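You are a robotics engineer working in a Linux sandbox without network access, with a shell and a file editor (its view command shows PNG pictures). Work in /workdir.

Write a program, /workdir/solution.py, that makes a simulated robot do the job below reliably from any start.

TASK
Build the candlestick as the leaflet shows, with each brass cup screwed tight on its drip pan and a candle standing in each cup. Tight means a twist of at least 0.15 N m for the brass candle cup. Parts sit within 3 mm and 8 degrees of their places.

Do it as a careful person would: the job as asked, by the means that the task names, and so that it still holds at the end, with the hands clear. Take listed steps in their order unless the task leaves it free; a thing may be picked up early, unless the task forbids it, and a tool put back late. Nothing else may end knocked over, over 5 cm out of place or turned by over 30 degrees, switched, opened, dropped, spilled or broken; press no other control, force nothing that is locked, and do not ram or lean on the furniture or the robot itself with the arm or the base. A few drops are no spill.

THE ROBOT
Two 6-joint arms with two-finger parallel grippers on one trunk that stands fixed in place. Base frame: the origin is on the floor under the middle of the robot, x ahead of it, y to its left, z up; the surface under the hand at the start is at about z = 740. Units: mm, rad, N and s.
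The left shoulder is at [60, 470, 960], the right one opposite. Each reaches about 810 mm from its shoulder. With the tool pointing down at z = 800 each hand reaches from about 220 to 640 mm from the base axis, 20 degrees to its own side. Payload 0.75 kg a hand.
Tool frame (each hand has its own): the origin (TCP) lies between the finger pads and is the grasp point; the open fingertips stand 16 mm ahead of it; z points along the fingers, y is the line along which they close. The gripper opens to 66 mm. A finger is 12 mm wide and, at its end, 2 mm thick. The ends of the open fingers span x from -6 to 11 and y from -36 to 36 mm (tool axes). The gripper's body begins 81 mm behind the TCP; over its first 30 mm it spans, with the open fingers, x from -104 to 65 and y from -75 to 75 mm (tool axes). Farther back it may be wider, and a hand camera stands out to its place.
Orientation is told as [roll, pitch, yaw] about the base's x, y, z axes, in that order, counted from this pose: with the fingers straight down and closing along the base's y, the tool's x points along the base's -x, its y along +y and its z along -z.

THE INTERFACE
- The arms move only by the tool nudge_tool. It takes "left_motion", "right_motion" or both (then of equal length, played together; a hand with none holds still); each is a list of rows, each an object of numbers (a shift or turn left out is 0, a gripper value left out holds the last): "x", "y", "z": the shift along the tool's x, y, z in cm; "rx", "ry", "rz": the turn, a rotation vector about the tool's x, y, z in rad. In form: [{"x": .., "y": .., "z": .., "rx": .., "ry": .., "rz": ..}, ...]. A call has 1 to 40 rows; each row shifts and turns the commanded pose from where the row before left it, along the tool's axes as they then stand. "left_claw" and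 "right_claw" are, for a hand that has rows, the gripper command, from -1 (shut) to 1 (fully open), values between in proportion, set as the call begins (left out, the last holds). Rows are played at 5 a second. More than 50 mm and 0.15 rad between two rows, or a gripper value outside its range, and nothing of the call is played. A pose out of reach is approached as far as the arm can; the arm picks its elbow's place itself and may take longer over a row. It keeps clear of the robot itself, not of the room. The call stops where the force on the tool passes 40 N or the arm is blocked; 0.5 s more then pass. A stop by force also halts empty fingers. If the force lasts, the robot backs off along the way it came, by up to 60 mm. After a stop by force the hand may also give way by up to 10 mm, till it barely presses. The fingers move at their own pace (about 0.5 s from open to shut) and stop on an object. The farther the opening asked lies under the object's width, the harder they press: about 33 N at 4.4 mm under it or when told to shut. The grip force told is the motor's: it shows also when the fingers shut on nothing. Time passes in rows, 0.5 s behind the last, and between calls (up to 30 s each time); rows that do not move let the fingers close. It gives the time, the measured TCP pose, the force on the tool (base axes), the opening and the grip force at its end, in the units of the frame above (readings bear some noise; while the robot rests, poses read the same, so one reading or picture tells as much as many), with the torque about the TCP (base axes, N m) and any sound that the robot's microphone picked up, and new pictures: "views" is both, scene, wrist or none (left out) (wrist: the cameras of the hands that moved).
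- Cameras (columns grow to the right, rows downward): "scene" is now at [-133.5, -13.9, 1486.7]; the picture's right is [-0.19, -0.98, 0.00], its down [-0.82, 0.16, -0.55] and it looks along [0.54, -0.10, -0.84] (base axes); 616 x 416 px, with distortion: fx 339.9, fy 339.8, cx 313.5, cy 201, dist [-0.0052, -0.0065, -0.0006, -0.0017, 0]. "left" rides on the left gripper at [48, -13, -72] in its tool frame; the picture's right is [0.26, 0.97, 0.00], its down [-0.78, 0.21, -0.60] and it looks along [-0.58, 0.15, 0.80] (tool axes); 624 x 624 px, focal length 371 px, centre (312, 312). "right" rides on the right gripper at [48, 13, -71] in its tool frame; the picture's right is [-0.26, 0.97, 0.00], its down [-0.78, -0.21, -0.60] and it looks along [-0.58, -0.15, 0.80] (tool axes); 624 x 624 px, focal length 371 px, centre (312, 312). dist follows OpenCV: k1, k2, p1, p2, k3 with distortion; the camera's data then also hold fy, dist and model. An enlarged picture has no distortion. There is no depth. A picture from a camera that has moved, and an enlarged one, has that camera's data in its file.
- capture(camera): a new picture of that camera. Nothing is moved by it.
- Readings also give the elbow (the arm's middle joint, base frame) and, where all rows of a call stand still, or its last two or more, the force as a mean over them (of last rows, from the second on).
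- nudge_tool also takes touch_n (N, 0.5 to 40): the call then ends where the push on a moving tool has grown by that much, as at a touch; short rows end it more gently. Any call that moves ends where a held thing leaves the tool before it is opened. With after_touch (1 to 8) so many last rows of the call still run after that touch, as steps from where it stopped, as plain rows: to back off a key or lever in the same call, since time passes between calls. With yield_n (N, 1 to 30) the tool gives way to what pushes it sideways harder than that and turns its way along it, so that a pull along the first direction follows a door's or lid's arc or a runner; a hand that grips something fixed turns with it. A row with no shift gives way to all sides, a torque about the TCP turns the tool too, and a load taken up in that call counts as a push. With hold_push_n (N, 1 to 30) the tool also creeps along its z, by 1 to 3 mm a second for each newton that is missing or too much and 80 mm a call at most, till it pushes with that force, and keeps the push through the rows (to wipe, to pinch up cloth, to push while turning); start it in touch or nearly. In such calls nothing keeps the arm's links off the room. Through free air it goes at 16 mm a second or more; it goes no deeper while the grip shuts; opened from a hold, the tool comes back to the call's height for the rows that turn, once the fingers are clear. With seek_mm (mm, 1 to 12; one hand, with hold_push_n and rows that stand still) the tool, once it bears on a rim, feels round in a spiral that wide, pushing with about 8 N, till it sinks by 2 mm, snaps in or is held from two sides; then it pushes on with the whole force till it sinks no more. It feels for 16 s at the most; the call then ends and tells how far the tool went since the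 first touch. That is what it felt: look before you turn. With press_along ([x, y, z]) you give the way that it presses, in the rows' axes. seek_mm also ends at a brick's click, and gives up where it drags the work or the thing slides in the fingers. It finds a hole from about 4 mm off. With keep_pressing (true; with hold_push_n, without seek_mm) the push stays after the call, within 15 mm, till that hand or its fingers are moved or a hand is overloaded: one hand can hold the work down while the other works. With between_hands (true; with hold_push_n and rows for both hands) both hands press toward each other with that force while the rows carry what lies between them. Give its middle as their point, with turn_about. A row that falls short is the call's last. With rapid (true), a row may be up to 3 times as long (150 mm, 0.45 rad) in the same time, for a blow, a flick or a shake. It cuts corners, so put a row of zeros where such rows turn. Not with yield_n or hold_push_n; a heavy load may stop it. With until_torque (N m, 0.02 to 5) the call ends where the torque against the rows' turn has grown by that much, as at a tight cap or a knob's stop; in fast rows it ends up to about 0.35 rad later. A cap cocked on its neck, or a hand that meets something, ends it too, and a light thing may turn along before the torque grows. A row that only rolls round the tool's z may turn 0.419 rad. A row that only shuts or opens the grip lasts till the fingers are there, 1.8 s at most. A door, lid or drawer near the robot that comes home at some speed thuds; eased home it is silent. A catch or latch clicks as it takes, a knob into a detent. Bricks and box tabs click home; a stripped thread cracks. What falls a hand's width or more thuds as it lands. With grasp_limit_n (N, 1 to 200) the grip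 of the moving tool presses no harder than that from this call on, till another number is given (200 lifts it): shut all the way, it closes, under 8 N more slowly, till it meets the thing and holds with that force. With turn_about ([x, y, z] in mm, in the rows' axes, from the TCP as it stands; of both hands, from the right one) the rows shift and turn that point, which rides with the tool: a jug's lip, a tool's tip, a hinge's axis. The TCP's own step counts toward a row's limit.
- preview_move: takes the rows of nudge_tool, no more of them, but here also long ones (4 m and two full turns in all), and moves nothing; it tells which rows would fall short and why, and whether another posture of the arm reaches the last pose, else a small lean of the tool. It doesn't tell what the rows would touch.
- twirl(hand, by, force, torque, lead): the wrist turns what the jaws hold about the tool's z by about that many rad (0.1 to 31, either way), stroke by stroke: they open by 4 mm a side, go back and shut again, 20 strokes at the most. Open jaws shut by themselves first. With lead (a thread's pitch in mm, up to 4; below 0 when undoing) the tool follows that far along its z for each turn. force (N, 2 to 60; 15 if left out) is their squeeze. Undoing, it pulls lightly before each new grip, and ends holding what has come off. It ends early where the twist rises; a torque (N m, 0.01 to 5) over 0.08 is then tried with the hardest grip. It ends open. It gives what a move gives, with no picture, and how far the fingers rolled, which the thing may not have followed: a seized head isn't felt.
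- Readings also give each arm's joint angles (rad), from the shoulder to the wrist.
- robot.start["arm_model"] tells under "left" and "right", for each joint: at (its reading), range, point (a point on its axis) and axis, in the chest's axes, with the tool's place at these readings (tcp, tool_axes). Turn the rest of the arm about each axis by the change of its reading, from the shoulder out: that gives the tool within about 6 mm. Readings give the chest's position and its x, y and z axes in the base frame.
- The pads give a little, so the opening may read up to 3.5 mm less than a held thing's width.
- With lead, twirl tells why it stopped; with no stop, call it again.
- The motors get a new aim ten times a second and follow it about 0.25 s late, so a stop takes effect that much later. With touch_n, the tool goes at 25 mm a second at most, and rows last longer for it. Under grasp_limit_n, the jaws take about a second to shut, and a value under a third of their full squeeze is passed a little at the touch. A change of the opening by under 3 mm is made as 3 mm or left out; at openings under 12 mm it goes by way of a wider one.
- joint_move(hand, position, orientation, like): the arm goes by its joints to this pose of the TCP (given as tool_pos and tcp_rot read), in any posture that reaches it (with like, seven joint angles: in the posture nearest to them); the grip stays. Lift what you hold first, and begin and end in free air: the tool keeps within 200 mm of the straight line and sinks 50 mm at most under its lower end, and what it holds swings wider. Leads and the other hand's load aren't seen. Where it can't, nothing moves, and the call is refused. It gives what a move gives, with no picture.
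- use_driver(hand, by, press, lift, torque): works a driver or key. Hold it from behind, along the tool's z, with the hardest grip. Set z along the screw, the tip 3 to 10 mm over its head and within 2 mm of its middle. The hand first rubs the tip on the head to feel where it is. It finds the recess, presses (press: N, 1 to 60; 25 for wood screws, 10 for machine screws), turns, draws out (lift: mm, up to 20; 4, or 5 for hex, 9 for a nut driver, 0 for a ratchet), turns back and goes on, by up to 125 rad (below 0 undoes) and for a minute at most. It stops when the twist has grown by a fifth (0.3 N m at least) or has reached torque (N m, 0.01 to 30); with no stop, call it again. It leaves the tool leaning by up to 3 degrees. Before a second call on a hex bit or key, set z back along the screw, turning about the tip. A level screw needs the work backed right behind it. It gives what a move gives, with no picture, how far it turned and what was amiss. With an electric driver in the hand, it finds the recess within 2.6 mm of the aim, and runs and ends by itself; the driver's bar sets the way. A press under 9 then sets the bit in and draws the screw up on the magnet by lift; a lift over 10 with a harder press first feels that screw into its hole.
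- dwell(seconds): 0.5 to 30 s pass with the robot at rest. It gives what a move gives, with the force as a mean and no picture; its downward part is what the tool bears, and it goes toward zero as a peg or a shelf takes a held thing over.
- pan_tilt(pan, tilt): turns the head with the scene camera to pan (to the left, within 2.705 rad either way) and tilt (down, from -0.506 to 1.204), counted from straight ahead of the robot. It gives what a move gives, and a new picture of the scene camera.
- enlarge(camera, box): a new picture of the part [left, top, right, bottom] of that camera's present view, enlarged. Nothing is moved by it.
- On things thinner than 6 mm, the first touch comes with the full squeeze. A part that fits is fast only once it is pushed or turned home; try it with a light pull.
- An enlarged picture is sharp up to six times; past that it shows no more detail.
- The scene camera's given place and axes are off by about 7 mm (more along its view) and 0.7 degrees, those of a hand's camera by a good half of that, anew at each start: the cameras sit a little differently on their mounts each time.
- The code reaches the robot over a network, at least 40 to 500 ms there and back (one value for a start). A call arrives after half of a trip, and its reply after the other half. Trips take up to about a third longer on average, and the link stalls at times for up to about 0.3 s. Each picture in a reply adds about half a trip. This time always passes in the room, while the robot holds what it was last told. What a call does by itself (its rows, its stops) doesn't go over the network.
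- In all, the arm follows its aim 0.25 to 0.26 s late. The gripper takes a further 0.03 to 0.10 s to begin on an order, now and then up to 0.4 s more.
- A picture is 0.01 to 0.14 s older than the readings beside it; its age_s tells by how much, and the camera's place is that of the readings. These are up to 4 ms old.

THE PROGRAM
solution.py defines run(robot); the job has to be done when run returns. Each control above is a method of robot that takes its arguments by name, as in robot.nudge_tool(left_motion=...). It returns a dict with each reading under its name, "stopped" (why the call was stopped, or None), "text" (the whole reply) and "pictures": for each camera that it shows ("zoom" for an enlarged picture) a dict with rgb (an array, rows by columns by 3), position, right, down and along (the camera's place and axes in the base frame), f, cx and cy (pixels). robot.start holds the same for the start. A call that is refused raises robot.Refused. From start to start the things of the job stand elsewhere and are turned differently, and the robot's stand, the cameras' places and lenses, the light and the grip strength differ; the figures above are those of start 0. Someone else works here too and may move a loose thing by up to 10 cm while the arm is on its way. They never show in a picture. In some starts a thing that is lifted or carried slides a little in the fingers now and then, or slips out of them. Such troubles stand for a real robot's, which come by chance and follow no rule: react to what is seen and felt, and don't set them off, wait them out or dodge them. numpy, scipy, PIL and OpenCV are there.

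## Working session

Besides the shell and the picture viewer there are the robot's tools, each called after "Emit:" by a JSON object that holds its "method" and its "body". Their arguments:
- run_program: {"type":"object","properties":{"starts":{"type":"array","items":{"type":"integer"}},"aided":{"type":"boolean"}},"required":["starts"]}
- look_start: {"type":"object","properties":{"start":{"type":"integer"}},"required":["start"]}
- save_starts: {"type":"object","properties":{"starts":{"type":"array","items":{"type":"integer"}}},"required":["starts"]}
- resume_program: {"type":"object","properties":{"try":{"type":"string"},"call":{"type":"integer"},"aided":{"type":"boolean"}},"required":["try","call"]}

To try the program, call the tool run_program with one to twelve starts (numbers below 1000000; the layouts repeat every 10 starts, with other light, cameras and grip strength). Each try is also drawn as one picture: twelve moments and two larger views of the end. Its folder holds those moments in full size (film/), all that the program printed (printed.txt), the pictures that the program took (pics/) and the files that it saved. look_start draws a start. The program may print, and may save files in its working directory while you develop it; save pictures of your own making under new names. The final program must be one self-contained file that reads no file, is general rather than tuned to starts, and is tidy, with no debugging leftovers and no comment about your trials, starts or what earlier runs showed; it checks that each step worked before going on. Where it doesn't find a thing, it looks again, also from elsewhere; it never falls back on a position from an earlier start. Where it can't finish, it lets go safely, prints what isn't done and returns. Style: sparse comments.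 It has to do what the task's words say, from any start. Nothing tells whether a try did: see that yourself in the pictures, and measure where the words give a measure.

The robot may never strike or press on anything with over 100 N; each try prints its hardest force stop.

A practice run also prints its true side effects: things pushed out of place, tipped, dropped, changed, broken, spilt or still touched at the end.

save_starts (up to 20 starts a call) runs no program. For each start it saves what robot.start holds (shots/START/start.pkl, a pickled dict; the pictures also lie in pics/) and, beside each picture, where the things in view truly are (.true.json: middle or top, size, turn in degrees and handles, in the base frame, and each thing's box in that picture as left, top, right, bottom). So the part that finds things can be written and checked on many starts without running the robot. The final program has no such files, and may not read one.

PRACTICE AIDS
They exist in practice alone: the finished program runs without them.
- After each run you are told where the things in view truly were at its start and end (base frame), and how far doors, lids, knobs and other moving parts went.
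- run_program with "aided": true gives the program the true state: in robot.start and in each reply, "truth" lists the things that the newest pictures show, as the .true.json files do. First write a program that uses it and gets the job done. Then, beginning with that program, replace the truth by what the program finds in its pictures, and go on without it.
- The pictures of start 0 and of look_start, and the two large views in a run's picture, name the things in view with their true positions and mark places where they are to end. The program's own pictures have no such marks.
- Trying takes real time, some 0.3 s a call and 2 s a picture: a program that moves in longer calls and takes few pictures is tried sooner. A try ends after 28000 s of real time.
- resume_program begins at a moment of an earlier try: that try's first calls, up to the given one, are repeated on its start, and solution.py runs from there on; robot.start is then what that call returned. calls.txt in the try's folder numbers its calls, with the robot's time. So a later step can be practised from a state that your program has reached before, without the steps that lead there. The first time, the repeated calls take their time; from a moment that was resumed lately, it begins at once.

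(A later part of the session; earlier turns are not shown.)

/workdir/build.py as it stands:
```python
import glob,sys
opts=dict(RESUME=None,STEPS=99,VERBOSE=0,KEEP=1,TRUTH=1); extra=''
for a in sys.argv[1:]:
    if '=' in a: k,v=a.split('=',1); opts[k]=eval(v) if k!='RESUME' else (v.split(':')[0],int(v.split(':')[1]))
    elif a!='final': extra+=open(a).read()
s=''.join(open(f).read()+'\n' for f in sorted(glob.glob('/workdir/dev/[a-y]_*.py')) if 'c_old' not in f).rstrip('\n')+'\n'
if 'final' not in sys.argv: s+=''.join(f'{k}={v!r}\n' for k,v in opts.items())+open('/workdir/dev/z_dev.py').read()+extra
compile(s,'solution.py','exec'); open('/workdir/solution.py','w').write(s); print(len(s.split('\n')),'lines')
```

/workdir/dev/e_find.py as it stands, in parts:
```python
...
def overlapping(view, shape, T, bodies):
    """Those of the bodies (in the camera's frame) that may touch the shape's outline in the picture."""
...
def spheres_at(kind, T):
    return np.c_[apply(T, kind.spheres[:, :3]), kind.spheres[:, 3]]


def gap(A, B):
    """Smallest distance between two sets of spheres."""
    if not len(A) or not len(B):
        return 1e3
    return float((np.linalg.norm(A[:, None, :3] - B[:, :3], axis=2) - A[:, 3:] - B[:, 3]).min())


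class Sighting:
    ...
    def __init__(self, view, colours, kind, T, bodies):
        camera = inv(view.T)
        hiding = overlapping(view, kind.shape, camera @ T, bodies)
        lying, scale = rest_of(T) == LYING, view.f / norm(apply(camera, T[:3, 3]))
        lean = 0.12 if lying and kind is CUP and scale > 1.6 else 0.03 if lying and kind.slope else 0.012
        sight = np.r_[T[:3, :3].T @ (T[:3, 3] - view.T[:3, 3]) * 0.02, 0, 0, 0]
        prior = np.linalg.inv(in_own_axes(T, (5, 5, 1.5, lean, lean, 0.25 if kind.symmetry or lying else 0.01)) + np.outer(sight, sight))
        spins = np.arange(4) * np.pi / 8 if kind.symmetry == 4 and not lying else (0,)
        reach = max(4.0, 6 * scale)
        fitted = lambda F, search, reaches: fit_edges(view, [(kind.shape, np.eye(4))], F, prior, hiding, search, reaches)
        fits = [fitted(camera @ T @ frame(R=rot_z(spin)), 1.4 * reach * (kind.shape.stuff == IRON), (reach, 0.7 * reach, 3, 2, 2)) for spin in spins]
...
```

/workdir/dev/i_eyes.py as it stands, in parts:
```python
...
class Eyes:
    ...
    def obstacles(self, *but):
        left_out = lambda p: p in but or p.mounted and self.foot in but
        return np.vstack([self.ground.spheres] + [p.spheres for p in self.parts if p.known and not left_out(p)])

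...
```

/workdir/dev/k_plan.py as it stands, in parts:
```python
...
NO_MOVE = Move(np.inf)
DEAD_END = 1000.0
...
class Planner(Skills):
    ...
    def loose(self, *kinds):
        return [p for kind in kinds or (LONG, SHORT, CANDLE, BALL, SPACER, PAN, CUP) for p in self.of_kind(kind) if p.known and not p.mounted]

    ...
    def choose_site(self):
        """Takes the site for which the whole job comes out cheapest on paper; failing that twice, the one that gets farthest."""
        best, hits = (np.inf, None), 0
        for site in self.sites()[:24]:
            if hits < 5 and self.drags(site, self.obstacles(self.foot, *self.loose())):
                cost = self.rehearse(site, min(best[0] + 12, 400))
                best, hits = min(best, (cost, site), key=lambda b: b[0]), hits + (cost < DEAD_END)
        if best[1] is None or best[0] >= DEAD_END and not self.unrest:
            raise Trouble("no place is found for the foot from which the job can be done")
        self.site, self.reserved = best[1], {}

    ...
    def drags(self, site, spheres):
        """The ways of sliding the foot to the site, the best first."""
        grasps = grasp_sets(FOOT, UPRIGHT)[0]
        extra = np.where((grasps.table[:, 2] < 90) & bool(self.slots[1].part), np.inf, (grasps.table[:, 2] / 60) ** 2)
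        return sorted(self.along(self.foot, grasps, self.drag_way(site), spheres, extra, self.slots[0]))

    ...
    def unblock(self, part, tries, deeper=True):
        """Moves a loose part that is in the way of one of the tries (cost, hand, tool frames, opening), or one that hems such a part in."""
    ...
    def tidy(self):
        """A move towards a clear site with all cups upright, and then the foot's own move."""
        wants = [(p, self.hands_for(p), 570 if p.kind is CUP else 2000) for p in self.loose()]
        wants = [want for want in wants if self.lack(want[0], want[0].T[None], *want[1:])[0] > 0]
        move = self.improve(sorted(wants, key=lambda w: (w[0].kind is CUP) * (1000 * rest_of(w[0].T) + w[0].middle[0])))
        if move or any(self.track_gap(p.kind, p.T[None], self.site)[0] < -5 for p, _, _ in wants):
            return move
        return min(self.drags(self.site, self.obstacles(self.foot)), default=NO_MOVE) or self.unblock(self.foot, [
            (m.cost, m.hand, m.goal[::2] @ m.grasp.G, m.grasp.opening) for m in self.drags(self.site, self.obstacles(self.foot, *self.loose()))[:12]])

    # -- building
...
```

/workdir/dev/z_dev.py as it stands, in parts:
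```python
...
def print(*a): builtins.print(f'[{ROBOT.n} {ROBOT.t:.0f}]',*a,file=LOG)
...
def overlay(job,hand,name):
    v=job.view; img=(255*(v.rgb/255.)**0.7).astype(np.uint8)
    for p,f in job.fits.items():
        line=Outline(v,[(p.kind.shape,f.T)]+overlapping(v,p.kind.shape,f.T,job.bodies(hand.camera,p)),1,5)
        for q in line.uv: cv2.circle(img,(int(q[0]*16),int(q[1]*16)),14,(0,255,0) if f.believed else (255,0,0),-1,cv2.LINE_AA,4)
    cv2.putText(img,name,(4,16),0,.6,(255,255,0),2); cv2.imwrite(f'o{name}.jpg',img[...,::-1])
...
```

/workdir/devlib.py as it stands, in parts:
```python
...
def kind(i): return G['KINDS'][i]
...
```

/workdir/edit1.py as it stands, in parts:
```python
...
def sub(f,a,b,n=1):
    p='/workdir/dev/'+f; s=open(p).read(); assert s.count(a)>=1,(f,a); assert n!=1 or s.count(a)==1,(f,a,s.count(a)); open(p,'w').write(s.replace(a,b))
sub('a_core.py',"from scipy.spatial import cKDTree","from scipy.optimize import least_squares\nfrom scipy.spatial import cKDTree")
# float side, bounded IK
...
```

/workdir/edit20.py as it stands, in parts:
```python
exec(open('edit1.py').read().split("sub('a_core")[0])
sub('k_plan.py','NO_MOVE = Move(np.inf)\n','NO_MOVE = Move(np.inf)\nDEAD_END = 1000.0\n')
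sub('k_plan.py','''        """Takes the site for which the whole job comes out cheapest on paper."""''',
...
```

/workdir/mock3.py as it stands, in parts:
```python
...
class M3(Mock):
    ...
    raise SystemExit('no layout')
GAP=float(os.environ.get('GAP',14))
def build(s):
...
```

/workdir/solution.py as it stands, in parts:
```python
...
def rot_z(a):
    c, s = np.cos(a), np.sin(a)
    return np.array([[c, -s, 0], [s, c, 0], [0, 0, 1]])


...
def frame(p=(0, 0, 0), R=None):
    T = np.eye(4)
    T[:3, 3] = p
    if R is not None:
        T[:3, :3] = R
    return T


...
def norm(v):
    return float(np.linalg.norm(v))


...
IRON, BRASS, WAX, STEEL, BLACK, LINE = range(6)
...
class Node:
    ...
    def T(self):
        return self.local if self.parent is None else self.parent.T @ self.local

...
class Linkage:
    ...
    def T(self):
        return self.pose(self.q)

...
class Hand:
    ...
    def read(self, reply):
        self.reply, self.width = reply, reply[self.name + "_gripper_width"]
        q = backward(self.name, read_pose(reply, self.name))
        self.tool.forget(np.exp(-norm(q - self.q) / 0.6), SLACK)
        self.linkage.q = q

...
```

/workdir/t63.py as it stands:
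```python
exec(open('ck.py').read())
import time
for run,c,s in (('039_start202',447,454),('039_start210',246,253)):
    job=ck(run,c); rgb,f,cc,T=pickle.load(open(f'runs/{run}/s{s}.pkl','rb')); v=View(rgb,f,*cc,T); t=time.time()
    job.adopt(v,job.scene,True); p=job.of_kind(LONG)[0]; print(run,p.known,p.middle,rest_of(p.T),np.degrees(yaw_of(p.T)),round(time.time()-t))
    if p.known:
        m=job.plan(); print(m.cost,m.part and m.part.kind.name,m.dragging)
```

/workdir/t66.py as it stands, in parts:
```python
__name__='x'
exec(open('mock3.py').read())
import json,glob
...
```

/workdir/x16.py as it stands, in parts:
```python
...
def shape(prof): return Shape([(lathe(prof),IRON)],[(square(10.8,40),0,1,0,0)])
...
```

```bash
cd /workdir && cat dev/f_belief.py; cat dev/d_edges.py
```

```text
# ---------------------------------------------------------------- one Kalman filter over hands, cameras and parts

def adjoint(T):
    A = np.kron(np.eye(2), T[:3, :3])
    A[:3, 3:] = np.cross(T[:3, 3], T[:3, :3].T).T
    return A


def variances(*sigmas):
    return np.diag(np.square(sigmas))


class Belief:
    def __init__(self):
        self.P, self.nodes = np.zeros((0, 0)), []

    def add(self, node, size):
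        self.nodes.append(node)
        self.P = np.pad(self.P, (0, size))
        return slice(len(self.P) - size, len(self.P))

    def save(self):
        return self.P.copy(), [dict(vars(node)) for node in self.nodes]

    def restore(self, saved):
        self.P = saved[0].copy()
        for node, state in zip(self.nodes, saved[1]):
            vars(node).update(state)

    def between(self, viewer, node):
        """Frame of the node in the viewer's, its Jacobian and its covariance."""
        T = inv(viewer.T) @ node.T
        A = node.jacobian() - adjoint(inv(T)) @ viewer.jacobian()
        return T, A, A @ self.P @ A.T

    def fuse(self, viewer, node, fit, noise, gate=np.inf):
        T, A, S = self.between(viewer, node)
        gain = np.linalg.inv(np.eye(6) + fit.H @ (S + noise))
        pull = gain @ (fit.H @ untwist(inv(T) @ fit.T) + fit.v)
        if pull @ (S + noise) @ pull > gate:
            return False
        PA = self.P @ A.T
        for n in self.nodes:
            n.correct(PA[n.at] @ pull)
        self.P -= PA @ gain @ fit.H @ PA.T
        self.P = (self.P + self.P.T) / 2
        return True


class Node:
    """A frame told in its parent's, or in the base frame."""

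    def __init__(self, belief, parent, local, cov):
        self.belief, self.at = belief, belief.add(self, 6)
        self.put(parent, local, cov)

    def put(self, parent, local, cov):
        self.parent, self.local = parent, local
        self.belief.P[self.at] = self.belief.P[:, self.at] = 0
        self.loosen(cov)

    def loosen(self, cov):
        self.belief.P[self.at, self.at] += cov

    def forget(self, keep, cov, home=np.eye(4)):
        """Lets an offset that wanders about its home decay towards it."""
        keep = keep * np.ones(6)
        self.local = home @ twist(keep * untwist(inv(home) @ self.local))
        self.belief.P[self.at] *= keep[:, None]
        self.belief.P[:, self.at] *= keep
        self.loosen((1 - keep ** 2) * cov)

    def correct(self, d):
        self.local = self.local @ twist(d)

    @property
    def T(self):
        return self.local if self.parent is None else self.parent.T @ self.local

    def jacobian(self):
        J = np.zeros((6, len(self.belief.P))) if self.parent is None else adjoint(inv(self.local)) @ self.parent.jacobian()
        J[:, self.at] += np.eye(6)
        return J


class Linkage:
    """An arm whose joints' zeros and whose shoulder lie a little off."""

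    def __init__(self, belief, hand):
        self.belief, self.hand, self.at = belief, hand, belief.add(self, 9)
        self.q, self.bias = np.zeros(6), np.zeros(9)
        belief.P[self.at, self.at] = variances(0.02, 0.006, 0.008, 0.05, 0.03, 0.05, 4, 4, 3)

    def correct(self, d):
        self.bias = self.bias + d

    def pose(self, q):
        T = forward(self.hand, q + self.bias[:6])
        T[..., :3, 3] += self.bias[6:]
        return T

    def solve(self, T):
        return backward(self.hand, frames(T[..., :3, 3] - self.bias[6:], T[..., :3, :3])) - self.bias[:6]

    @property
    def T(self):
        return self.pose(self.q)

    def jacobian(self):
        J, T = np.zeros((6, len(self.belief.P))), self.T
        D = inv(T) @ self.pose(self.q + 1e-6 * np.eye(6))
        J[:, self.at] = np.c_[np.c_[D[:, :3, 3], D[:, 2, 1], D[:, 0, 2], D[:, 1, 0]].T / 1e-6, np.r_[T[:3, :3].T, np.zeros((3, 3))]]
        return J


class Part(Node):
    """A part: on the table (no parent), in a hand, or on the candlestick."""

    def __init__(self, belief, kind):
        super().__init__(belief, None, np.eye(4), np.zeros((6, 6)))
        self.kind, self.known, self.mounted = kind, False, False
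        self.turn_known = self.vague = False

    def lay(self, T, shift, turn):
        self.put(None, T, in_own_axes(T, (shift, shift, 0.15, 0.003, 0.003, turn if self.kind.symmetry or rest_of(T) == LYING else 0.003)))
        self.known, self.mounted = True, False

    def turn(self, angle):
        A, P = np.kron(np.eye(2), rot_z(angle)), self.belief.P
        self.local = self.local @ frame(R=rot_z(angle))
        P[self.at] = A.T @ P[self.at]
        P[:, self.at] = P[:, self.at] @ A

    @property
    def spheres(self):
        return spheres_at(self.kind, self.T)

    @property
    def perched(self):
        """Whether a loose part is caught on the candlestick."""
        return self.middle[2] > TABLE + self.kind.height / 2 + 18

    @property
    def middle(self):
        return apply(self.T, self.kind.shape.middle)


def model_noise(view, shape, T):
    """What a fit may be off by, because the shape is known only so well."""
    sight = T[:3, :3].T @ apply(T, shape.middle)
    error = shape.roughness + 0.3 * norm(sight) / view.f
    depth = np.r_[sight * error / shape.radius, 0, 0, 0]
    return variances(*[error] * 3, *[1.5 * error / shape.radius] * 3) + np.outer(depth, depth)

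# ---------------------------------------------------------------- pictures and edge fitting

class View:
    """A picture as brightness and yellowness, with the lens and the camera's frame."""

    def __init__(self, rgb, f, cx, cy, T):
        self.rgb, self.f, self.c, self.T = rgb, f, np.array([cx, cy]), T
        self.h, self.w = rgb.shape[:2]
        self._layers = None

    @classmethod
    def of(cls, pic):
        T = frame(pic["position"], np.stack([pic["right"], pic["down"], pic["along"]], 1))
        T[:3, :3] = Rotation.from_matrix(T[:3, :3]).as_matrix()
        return cls(np.ascontiguousarray(pic["rgb"][..., :3]), pic["f"], pic["cx"] - 0.5, pic["cy"] - 0.5, T)

    @classmethod
    def stitched(cls, pics, f):
        tiles = [cls.of(pic) for pic in pics]
        low = np.min([-v.c / v.f for v in tiles], 0)
        size = ((np.max([([v.w, v.h] - v.c) / v.f for v in tiles], 0) - low) * f).astype(int)
        rgb = np.zeros((size[1], size[0], 3), np.uint8)
        for v in tiles:
            M = np.c_[np.eye(2) * f / v.f, -f * (low + v.c / v.f)]
            cv2.warpAffine(v.rgb, M, tuple(size), rgb, cv2.INTER_LINEAR, cv2.BORDER_TRANSPARENT)
        return cls(rgb, f, *(-low * f), tiles[0].T)

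    @property
    def layers(self):
        if self._layers is None:
            c = cv2.GaussianBlur(self.rgb.astype(np.float32), (0, 0), 0.7)
            self._layers = cv2.transform(c, np.float32([[0.33, 0.42, 0.25], [0.6, 0.4, -1.0]]))
        return self._layers

    def pixel(self, P):
        return self.c + self.f * P[..., :2] / np.maximum(P[..., 2:], 5.0)

    def project(self, X):
        return self.pixel(apply(inv(self.T), X))

    def ray(self, uv):
        d = (np.asarray(uv, float) - self.c) / self.f
        return np.concatenate([d, np.ones(d.shape[:-1] + (1,))], -1) @ self.T[:3, :3].T

    def on_plane(self, uv, z):
        d = self.ray(uv)
        return self.T[:3, 3] + d * (z - self.T[2, 3]) / d[..., 2:]

    def inside(self, uv, rim=3):
        return (uv[..., 0] > rim) & (uv[..., 0] < self.w - 1 - rim) & (uv[..., 1] > rim) & (uv[..., 1] < self.h - 1 - rim)

    def silhouette(self, bodies, scale=1.0, corner=(0, 0), size=None):
        mask = np.zeros(size or (round(self.h * scale), round(self.w * scale)), np.uint8)
        for shape, T in bodies:
            P = apply(T, shape.V)
            uv = np.round(np.clip((self.pixel(P) + 0.5) * scale - 0.5 - corner, -9000, 9000) * 8).astype(np.int32)
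            for a, b, stuff in shape.pieces:
                if P[a:b, 2].min() > 5 or stuff == BLACK:
                    cv2.fillConvexPoly(mask, cv2.convexHull(uv[a:b]), 1, cv2.LINE_8, 3)
        return mask

    def sample(self, uv, image=None):
        uv = np.asarray(uv, np.float32)
        image = self.layers if image is None else image
        out = cv2.remap(image, uv.reshape(len(uv), -1, 2), None, cv2.INTER_LINEAR, borderMode=cv2.BORDER_REPLICATE)
        return out.reshape(uv.shape[:-1] + image.shape[2:])


class Outline:
    """Points on the visible edges of bodies (shape, frame in the camera); the first `count` bodies give points."""

    def __init__(self, view, bodies, count, step=5.0, margin=2.0):
        polygons, halves = [], {}
        for k, (shape, T) in enumerate(bodies):
            P = apply(T, shape.V)
            uv = view.pixel(P)
            first = len(polygons)
            for a, b, stuff in shape.pieces:
                ok = P[a:b, 2].min() > 5 or stuff == BLACK
                hull = a + cv2.convexHull(uv[a:b].astype(np.float32), returnPoints=False)[:, 0]
                polygons.append((k, hull, uv[hull], stuff, norm(P[a:b].mean(0)), -1, ok))
            eye = inv(T)[:3, 3]
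            for a, b, piece, side, half, finest in shape.loops if k < count else ():
                middle = shape.V[a:b].mean(0)
                sight = eye - middle
                if side * sight[2] > 0.25 * norm(sight) and polygons[first + piece][6] and view.f > finest * norm(sight):
                    loop = np.arange(a, b)
                    if cv2.contourArea(uv[loop].astype(np.float32), True) < 0:
                        loop = loop[::-1]
                    halves[len(polygons)] = half * (shape.V[loop] - middle) @ sight >= 0
                    polygons.append((k, loop, uv[loop], LINE, 0.0, first + piece, True))
        self.label = np.full((view.h, view.w), -1, np.int16)
        for i in sorted(range(len(polygons)), key=lambda i: -polygons[i][4]):
            if polygons[i][5] < 0 and polygons[i][6]:
                corners = np.round(np.clip(polygons[i][2], -9000, 9000) * 8).astype(np.int32)
                cv2.fillConvexPoly(self.label, corners, i, cv2.LINE_8, 3)
        rows = []
        for i, (k, index, uv, stuff, _, host, ok) in enumerate(polygons):
            if k >= count or not ok:
                continue
            side = np.roll(uv, -1, 0) - uv
            size = np.maximum(np.hypot(*side.T), 1e-6)
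            arc = np.r_[0, np.cumsum(size)]
            s = np.arange(step / 2, min(arc[-1], 4000), step)
            j = np.searchsorted(arc, s) - 1
            if i in halves:
                s, j = s[halves[i][j]], j[halves[i][j]]
            mix = (s - arc[j]) / size[j]
            rows.append(np.c_[uv[j] + side[j] * mix[:, None], side[j, 1] / size[j], -side[j, 0] / size[j],
                              index[j], np.roll(index, -1)[j], mix, np.full((len(s), 4), (k, stuff, i, host))])
        rows = np.vstack(rows) if rows else np.zeros((0, 11))
        rows = rows[view.inside(rows[:, :2], margin + 3)]
        stuffs = np.array([p[3] for p in polygons] + [-1])
        owners = np.array([p[0] for p in polygons] + [-1])

        def label_at(offset):
            at = np.round(rows[:, :2] + offset * rows[:, 2:4]).astype(int)
            return self.label[at[:, 1], at[:, 0]]

        inner, outer, rim = label_at(-1.5), label_at(margin), label_at(0.9)
        body, stuff, piece, host = rows[:, 7:].T.astype(int)
        shown = (owners[inner] == body) & (stuffs[inner] == stuff) & (label_at(0) >= 0)
        behind = np.array([p[4] for p in polygons] + [1e9])
        dark = np.isin(stuffs, (IRON, BLACK))
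        clear = lambda j: (j < 0) | ((behind[j] > behind[piece]) & (stuffs[j] != stuff) & ~(dark[j] & dark[piece]))
        keep = np.where(host < 0, shown & clear(outer) & (clear(rim) | (rim == piece)), (inner == host) & (outer == host))
        if bodies[0][0].stuff == IRON and len(rows):
            light, yellow = view.sample(rows[:, :2] - 2 * rows[:, 2:4]).T
            keep &= yellow < 0.55 * (light + 10)
        rows = rows[keep]
        self.owner = owners
        self.uv, self.normal = rows[:, :2], rows[:, 2:4]
        self.a, self.b, self.mix = rows[:, 4].astype(int), rows[:, 5].astype(int), rows[:, 6:7]
        self.body, self.stuff = rows[:, 7].astype(int), rows[:, 8].astype(int)
        self.X = np.zeros((len(rows), 3))
        for k in range(count):
            m = self.body == k
            V = bodies[k][0].V
            self.X[m] = V[self.a[m]] * (1 - self.mix[m]) + V[self.b[m]] * self.mix[m]


def edge_strength(inner, outer, stuff):
    """How well the step from the inner to the outer colour suits an edge of that stuff."""
    level = 0.5 * (inner[..., 0] + outer[..., 0]) + 25
    light = (outer[..., 0] - inner[..., 0]) / level
    yellow = (inner[..., 1] - outer[..., 1]) / level
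    stuff = stuff.reshape((-1,) + (1,) * (light.ndim - 1))
    dark = np.hypot(np.maximum(light, -0.35 * light), 0.8 * np.minimum(yellow, 0))
    gold = np.hypot(np.maximum(yellow, 0), 0.35 * light)
    return np.where((stuff == BRASS) | (stuff == WAX), gold,
                    np.where((stuff == LINE) | (stuff == STEEL), np.hypot(light, 0.7 * yellow), dark))


def best_shift(view, line, reach):
    """The shift of the whole outline, in pixels, that puts it on edges, and how well it does."""
    pick = np.unique(np.linspace(0, len(line.uv) - 1, 140).astype(int))
    stride = max(1.5, reach / 20)
    grid = np.arange(-reach, reach + 0.1, stride)
    shifts = np.stack(np.meshgrid(grid, grid), -1).reshape(-1, 2)
    shifts = shifts[np.hypot(*shifts.T) <= reach]
    at = line.uv[pick, None] + shifts
    off = line.normal[pick, None] * max(1.5, 0.8 * stride)
    strength = edge_strength(view.sample(at - off), view.sample(at + off), line.stuff[pick])
    score = (strength / (strength + 0.15) * view.inside(at)).mean(0) * (1 - 0.12 * (shifts ** 2).sum(1) / reach ** 2)
    return shifts[np.argmax(score)], float(score.max())


def find_edges(view, line, reach):
    """For each outline point: how far along its normal the edge lies, and a weight."""
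    steps = np.arange(-int(reach) - 2, int(reach) + 3)
    at = line.uv[:, None] + line.normal[:, None] * steps[:, None]
    side = line.normal[:, None, ::-1] * [-1.3, 1.3]
    strip = (view.sample(at - side) + view.sample(at) + view.sample(at + side)) / 3
    strength = edge_strength(strip[:, :-2], strip[:, 2:], line.stuff)
    slope = np.linalg.norm((strip[:, 2:] - strip[:, :-2]) * np.float32([1, 0.7]), axis=2)
    peak = (slope[:, 1:-1] >= slope[:, :-2]) & (slope[:, 1:-1] >= slope[:, 2:])
    merit = strength[:, 1:-1] / (strength[:, 1:-1] + 0.25) * peak * np.exp(-0.5 * (steps[2:-2] / (0.7 * reach)) ** 2)
    j = merit.argmax(1) + 1
    i = np.arange(len(j))
    before, here, after = slope[i, j - 1], slope[i, j], slope[i, j + 1]
    offset = steps[j + 1] + np.clip(0.5 * (before - after) / np.minimum(before - 2 * here + after, -1e-6), -0.5, 0.5)
    weight = np.clip((strength[i, j] - 0.035) / 0.12, 0, 1) * peak[i, j - 1]
    return offset, weight


def edge_rows(view, line, frames):
    """Change of each point's normal offset with a small move (shift, turn) of its body in its own axes."""
    J = np.zeros((len(line.uv), 6))
    for k, T in enumerate(frames):
        m = line.body == k
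        P = apply(T, line.X[m])
        n = line.normal[m]
        g = view.f / P[:, 2:] * np.c_[n, -(n * P[:, :2]).sum(1) / P[:, 2]] @ T[:3, :3]
        J[m] = np.c_[g, np.cross(line.X[m], g)]
    return J


class Fit:
    """Frame T of a rigid group in the camera; H and v say what the edges alone tell about a small move from it."""

    def __init__(self, T, H, v, count, points):
        self.T, self.H, self.v, self.count, self.points = T, H, v, count, points
        self.share, self.believed = count / max(points, 1), False


def fit_edges(view, group, T, prior, hiding=(), search=0.0, reaches=(7, 5, 3, 2.5, 2)):
    """Fits a group [(shape, frame in the group)] whose frame in the camera is near T; prior is a 6 x 6 information matrix."""
    start = T

    def outline(T):
        return Outline(view, [(s, T @ F) for s, F in group] + list(hiding), len(group), step)

    size = max(norm(apply(F, s.middle)) * 0.3 + s.radius for s, F in group) * view.f / max(T[2, 3], 40)
    step = float(np.clip(size / 18, 2.5, 7))
    grain = float(np.clip(0.35 * view.f / norm(T[:3, 3]), 1, 1.7)) if group[0][0].stuff != BLACK else 1.0
    for index, reach in enumerate(((None,) if search else ()) + tuple(reaches)):
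        line = outline(T)
        if len(line.uv) < 10:
            return Fit(start, np.zeros((6, 6)), np.zeros(6), 0, 0)
        for k, (_, F) in enumerate(group):
            line.X[line.body == k] = apply(F, line.X[line.body == k])
        line.body[:] = 0
        J = edge_rows(view, line, [T])
        if reach is None:
            offset = line.normal @ best_shift(view, line, search)[0]
            weight, reach = np.ones(len(offset)), 1e3
        else:
            reach *= grain
            offset, weight = find_edges(view, line, reach)
        moved, move = untwist(inv(start) @ T), np.zeros(6)
        noise = max(0.6, 0.3 * min(reach, 6)) * np.sqrt(max(1.0, len(offset) / 40))
        for scale in (1.0, 0.5, 0.35, 0.35):
            w = weight / (1 + ((offset - J @ move) / (scale * reach)) ** 2) ** 2 / noise ** 2
            H, v = (J.T * w) @ J, (J.T * w) @ offset
            move = np.linalg.solve(H + prior, v - prior @ moved)
        T = T @ twist(move)
    good = (np.abs(offset - J @ move) < grain) & (weight > 0.3)
    return Fit(T, H, v - H @ move, int(good.sum()), len(good))


def spread(*sigmas):
    return np.diag(1 / np.array(sigmas, float) ** 2)
```

```bash
cd /workdir && cat > edit21.py <<'EOF'
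exec(open('edit1.py').read().split("sub('a_core")[0])
sub('k_plan.py',"failing that twice, the one that gets farthest","as a last resort, the one that gets farthest")
sub('k_plan.py',"best[0] >= DEAD_END and not self.unrest:","best[0] >= DEAD_END and self.unrest < 2:")
EOF
python3 edit21.py && python3 build.py final && python3 - <<'EOF'
import ast,re,collections
s=open('/workdir/solution.py').read(); t=ast.parse(s)
words=collections.Counter(re.findall(r'[A-Za-z_]\w*',s))
print('used once:',[n.name for n in ast.walk(t) if isinstance(n,(ast.FunctionDef,ast.ClassDef)) and words[n.name]<2],
 [x.id for n in t.body if isinstance(n,ast.Assign) for tg in n.targets for x in ast.walk(tg) if isinstance(x,ast.Name) and words[x.id]<2],
 sorted({n.attr for n in ast.walk(t) if isinstance(n,ast.Attribute) and isinstance(n.ctx,ast.Store)}-{n.attr for n in ast.walk(t) if isinstance(n,ast.Attribute) and isinstance(n.ctx,ast.Load)}))
for f in ast.walk(t):
    if isinstance(f,ast.FunctionDef):
        st={n.id for n in ast.walk(f) if isinstance(n,ast.Name) and isinstance(n.ctx,ast.Store)}|{a.arg for a in f.args.args}
        ld={n.id for n in ast.walk(f) if isinstance(n,ast.Name) and isinstance(n.ctx,ast.Load)}
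        u=st-ld-{'_','self'}
        if u: print('unused in',f.name,u)
L=s.split('\n'); print('long',[(i+1,len(l)) for i,l in enumerate(L) if len(l)>148]); print('comments',[l.strip()[:70] for l in L if '#' in l and '---' not in l])
print([l.strip()[:90] for l in L if 'print(' in l or 'open(' in l or 'imwrite' in l])
EOF
cat > t67.py <<'EOF'
import sys
src=open('mock3.py').read().replace("GAP=float","_s=M3.sites; M3.sites=lambda s:_s(s)[:2]\nGAP=float")
exec(src)
EOF
export OMP_NUM_THREADS=1 GAP=20; (timeout 150 python3 t67.py 110 > a.txt 2>&1 & O=mock_b.png timeout 150 python3 mock.py 9 3 6 > b.txt 2>&1; wait); cut -c1-330 a.txt b.txt
```

```text
2690 lines
used once: ['run', '__getitem__', '__bool__', '__lt__'] ['ELBOW_OFFSET'] []
unused in fit_edges {'index'}
unused in overlapping {'view'}
long [(635, 152), (711, 149), (786, 153), (2271, 169), (2297, 151), (2377, 150)]
comments ['# Boxes in the tool frame: x from, x to, half width (for the fingers: ', '# -- the arms have play on the post until the top cup clamps them', '# -- where the candlestick is to stand', '# -- clearing the site, standing cups up, bringing parts nearer', '# -- building', '# -- finding what is lost', '# -- working through the leaflet']
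['print("Trying again: %s." % trouble)', 'print("While clearing the hands: %s." % trouble)', 'print("Not done: %s." % ", ".join(missing) if missing else "The candlestick is built.")', 'print("Stopping: %s." % trouble)']
110 FAIL 32 site [315.   0.] cpu 91 sim 1680 lee 0.04 !0 16 ['no place is found fo@0', 'no place is found fo@0']
     r:cup(0>0)* r:cup(0>0)* r:cup(0>0)* r:cup(0>0)* r:can(28>28)* l:can(36>36)* r:can(10>10)* r:can(20>20)* 1250 1220 1256 1227 1299 1232 1121 1126 1132 1124 1128 1135 1124 1130 1137 1120 1126 1132 1123 1128 1135 1124 1131 1135
9 OK 28 site [330. -75.] cpu 21 sim 1555 lee -0.03 162 163 160 154 1668 161 81
3 OK 32 site [360. -25.] cpu 32 sim 1670 lee 0.03 215 - 202 201 - - 206 - 210 100
6 OK 27 site [360.  50.] cpu 27 sim 1558 lee -0.03 150 - 159 157 149 - - - 152 77
```

```bash
cd /workdir && grep -n "ELBOW_OFFSET" dev/*.py *.py | grep -v solution | cut -c1-80; grep -n "overlapping(" dev/*.py | cut -c1-60; for n in 635 711 786 2271 2297 2377; do sed -n "${n}p" solution.py; done
```

```text
dev/b_arm.py:6:ELBOW_OFFSET = 0.1974
dev/e_find.py:125:def overlapping(view, shape, T, bodies):
dev/e_find.py:153:        hiding = overlapping(view, kind.sh
dev/i_eyes.py:98:        hiding = overlapping(view, shape, T
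dev/z_dev.py:32:        line=Outline(v,[(p.kind.shape,f.T)]+
    cell, scale = max(0.15 * height, 25.0, 0.35 * kind.shape.radius), min(1.0, 0.55 * height / view.f, 14 * height / view.f / kind.shape.radius ** 0.75)
        fits = [fitted(camera @ T @ frame(R=rot_z(spin)), 1.4 * reach * (kind.shape.stuff == IRON), (reach, 0.7 * reach, 3, 2, 2)) for spin in spins]
                rivals = [r for r in sightings if r.kind is s.kind and r.merit > 0.7 * s.merit and gap(*[spheres_at(s.kind, o.T) for o in (r, s)]) < -15]
              & (np.min([reach_of(h, X) for h in self.hands], 0) > 230) & (np.linalg.norm((X - part.middle)[:, :2], axis=1) > 25 * (rest == rest_of(part.T) == UPRIGHT))]
            worth = np.where((lack < now - 0.4) | (rest == LYING), lack + crowding, np.inf) + np.linalg.norm(T[:, :3, 3] - part.T[:3, 3], axis=1) / 500
            (m.cost, m.hand, m.goal[::2] @ m.grasp.G, m.grasp.opening) for m in self.drags(self.site, self.obstacles(self.foot, *self.loose()))[:12]])
```

```bash
cd /workdir && cat > edit22.py <<'EOF'
exec(open('edit1.py').read().split("sub('a_core")[0])
sub('b_arm.py','ELBOW_OFFSET = 0.1974\n','')
sub('e_find.py','def overlapping(view, shape','def overlapping(shape')
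sub('e_find.py','overlapping(view, kind.shape','overlapping(kind.shape')
sub('i_eyes.py','overlapping(view, shape','overlapping(shape')
sub('z_dev.py','overlapping(v,','overlapping(')
sub('d_edges.py','for index, reach in enumerate(((None,) if search else ()) + tuple(reaches)):','for reach in ((None,) if search else ()) + tuple(reaches):')
sub('e_find.py','''    cell, scale = max(0.15 * height, 25.0, 0.35 * kind.shape.radius), min(1.0, 0.55 * height / view.f, 14 * height / view.f / kind.shape.radius ** 0.75)
''','''    cell = max(0.15 * height, 25.0, 0.35 * kind.shape.radius)
    scale = min(1.0, 0.55 * height / view.f, 14 * height / view.f / kind.shape.radius ** 0.75)
''')
sub('e_find.py','''        fits = [fitted(camera @ T @ frame(R=rot_z(spin)), 1.4 * reach * (kind.shape.stuff == IRON), (reach, 0.7 * reach, 3, 2, 2)) for spin in spins]
''','''        wide = 1.4 * reach * (kind.shape.stuff == IRON)
        fits = [fitted(camera @ T @ frame(R=rot_z(spin)), wide, (reach, 0.7 * reach, 3, 2, 2)) for spin in spins]
''')
sub('e_find.py','''r.merit > 0.7 * s.merit and gap(*[spheres_at(s.kind, o.T) for o in (r, s)]) < -15]
''','''r.merit > 0.7 * s.merit
                          and gap(spheres_at(s.kind, r.T), spheres_at(s.kind, s.T)) < -15]
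''')
sub('k_plan.py',''' > 230) & (np.linalg.norm((X - part.middle)''',''' > 230)
              & (np.linalg.norm((X - part.middle)''')
sub('k_plan.py','''lack + crowding, np.inf) + np.linalg.norm(T[:, :3, 3] - part.T[:3, 3], axis=1) / 500
''','''lack + crowding, np.inf)
            worth += np.linalg.norm(T[:, :3, 3] - part.T[:3, 3], axis=1) / 500
''')
sub('k_plan.py','''        return min(self.drags(self.site, self.obstacles(self.foot)), default=NO_MOVE) or self.unblock(self.foot, [
            (m.cost, m.hand, m.goal[::2] @ m.grasp.G, m.grasp.opening) for m in self.drags(self.site, self.obstacles(self.foot, *self.loose()))[:12]])
''','''        moves = self.drags(self.site, self.obstacles(self.foot))
        if moves:
            return moves[0]
        moves = self.drags(self.site, self.obstacles(self.foot, *self.loose()))[:12]
        return self.unblock(self.foot, [(m.cost, m.hand, m.goal[::2] @ m.grasp.G, m.grasp.opening) for m in moves])
''')
EOF
python3 edit22.py && python3 build.py final && cat load.py && export OMP_NUM_THREADS=1 && (timeout 100 python3 t63.py > a.txt 2>&1 & O=mock_b.png timeout 150 python3 mock.py 9 > b.txt 2>&1; wait); cut -c1-200 a.txt b.txt; cp -r dev dev_bak11; cp solution.py final_C.py; tail -12 solution.py
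```

```text
2697 lines
import glob
for f in sorted(glob.glob('/workdir/'+__import__('os').environ.get('DEV','dev')+'/[a-z]_*.py')):
    if 'c_old' not in f and 'z_' not in f: exec(compile(open(f).read(),f,'exec'))
exec(open('/workdir/dev/dbg.py').read())
039_start202 True [ 347.48 -141.37  752.46] 1 61.768459581082034 10
13.711684502292528 long arm False
039_start210 False [328.74 -50.13 800.61] 0 76.22944706289026 19
9 OK 28 site [330. -75.] cpu 22 sim 1555 lee -0.03 162 163 160 154 1668 161 81
        missing = [slot.kind.name for slot in self.slots[1:] if not slot.done]
        print("Not done: %s." % ", ".join(missing) if missing else "The candlestick is built.")


def run(robot):
    job = Job(robot)
    try:
        job.begin()
        job.work()
    except Exception as trouble:
        print("Stopping: %s." % trouble)
    job.finish()
```

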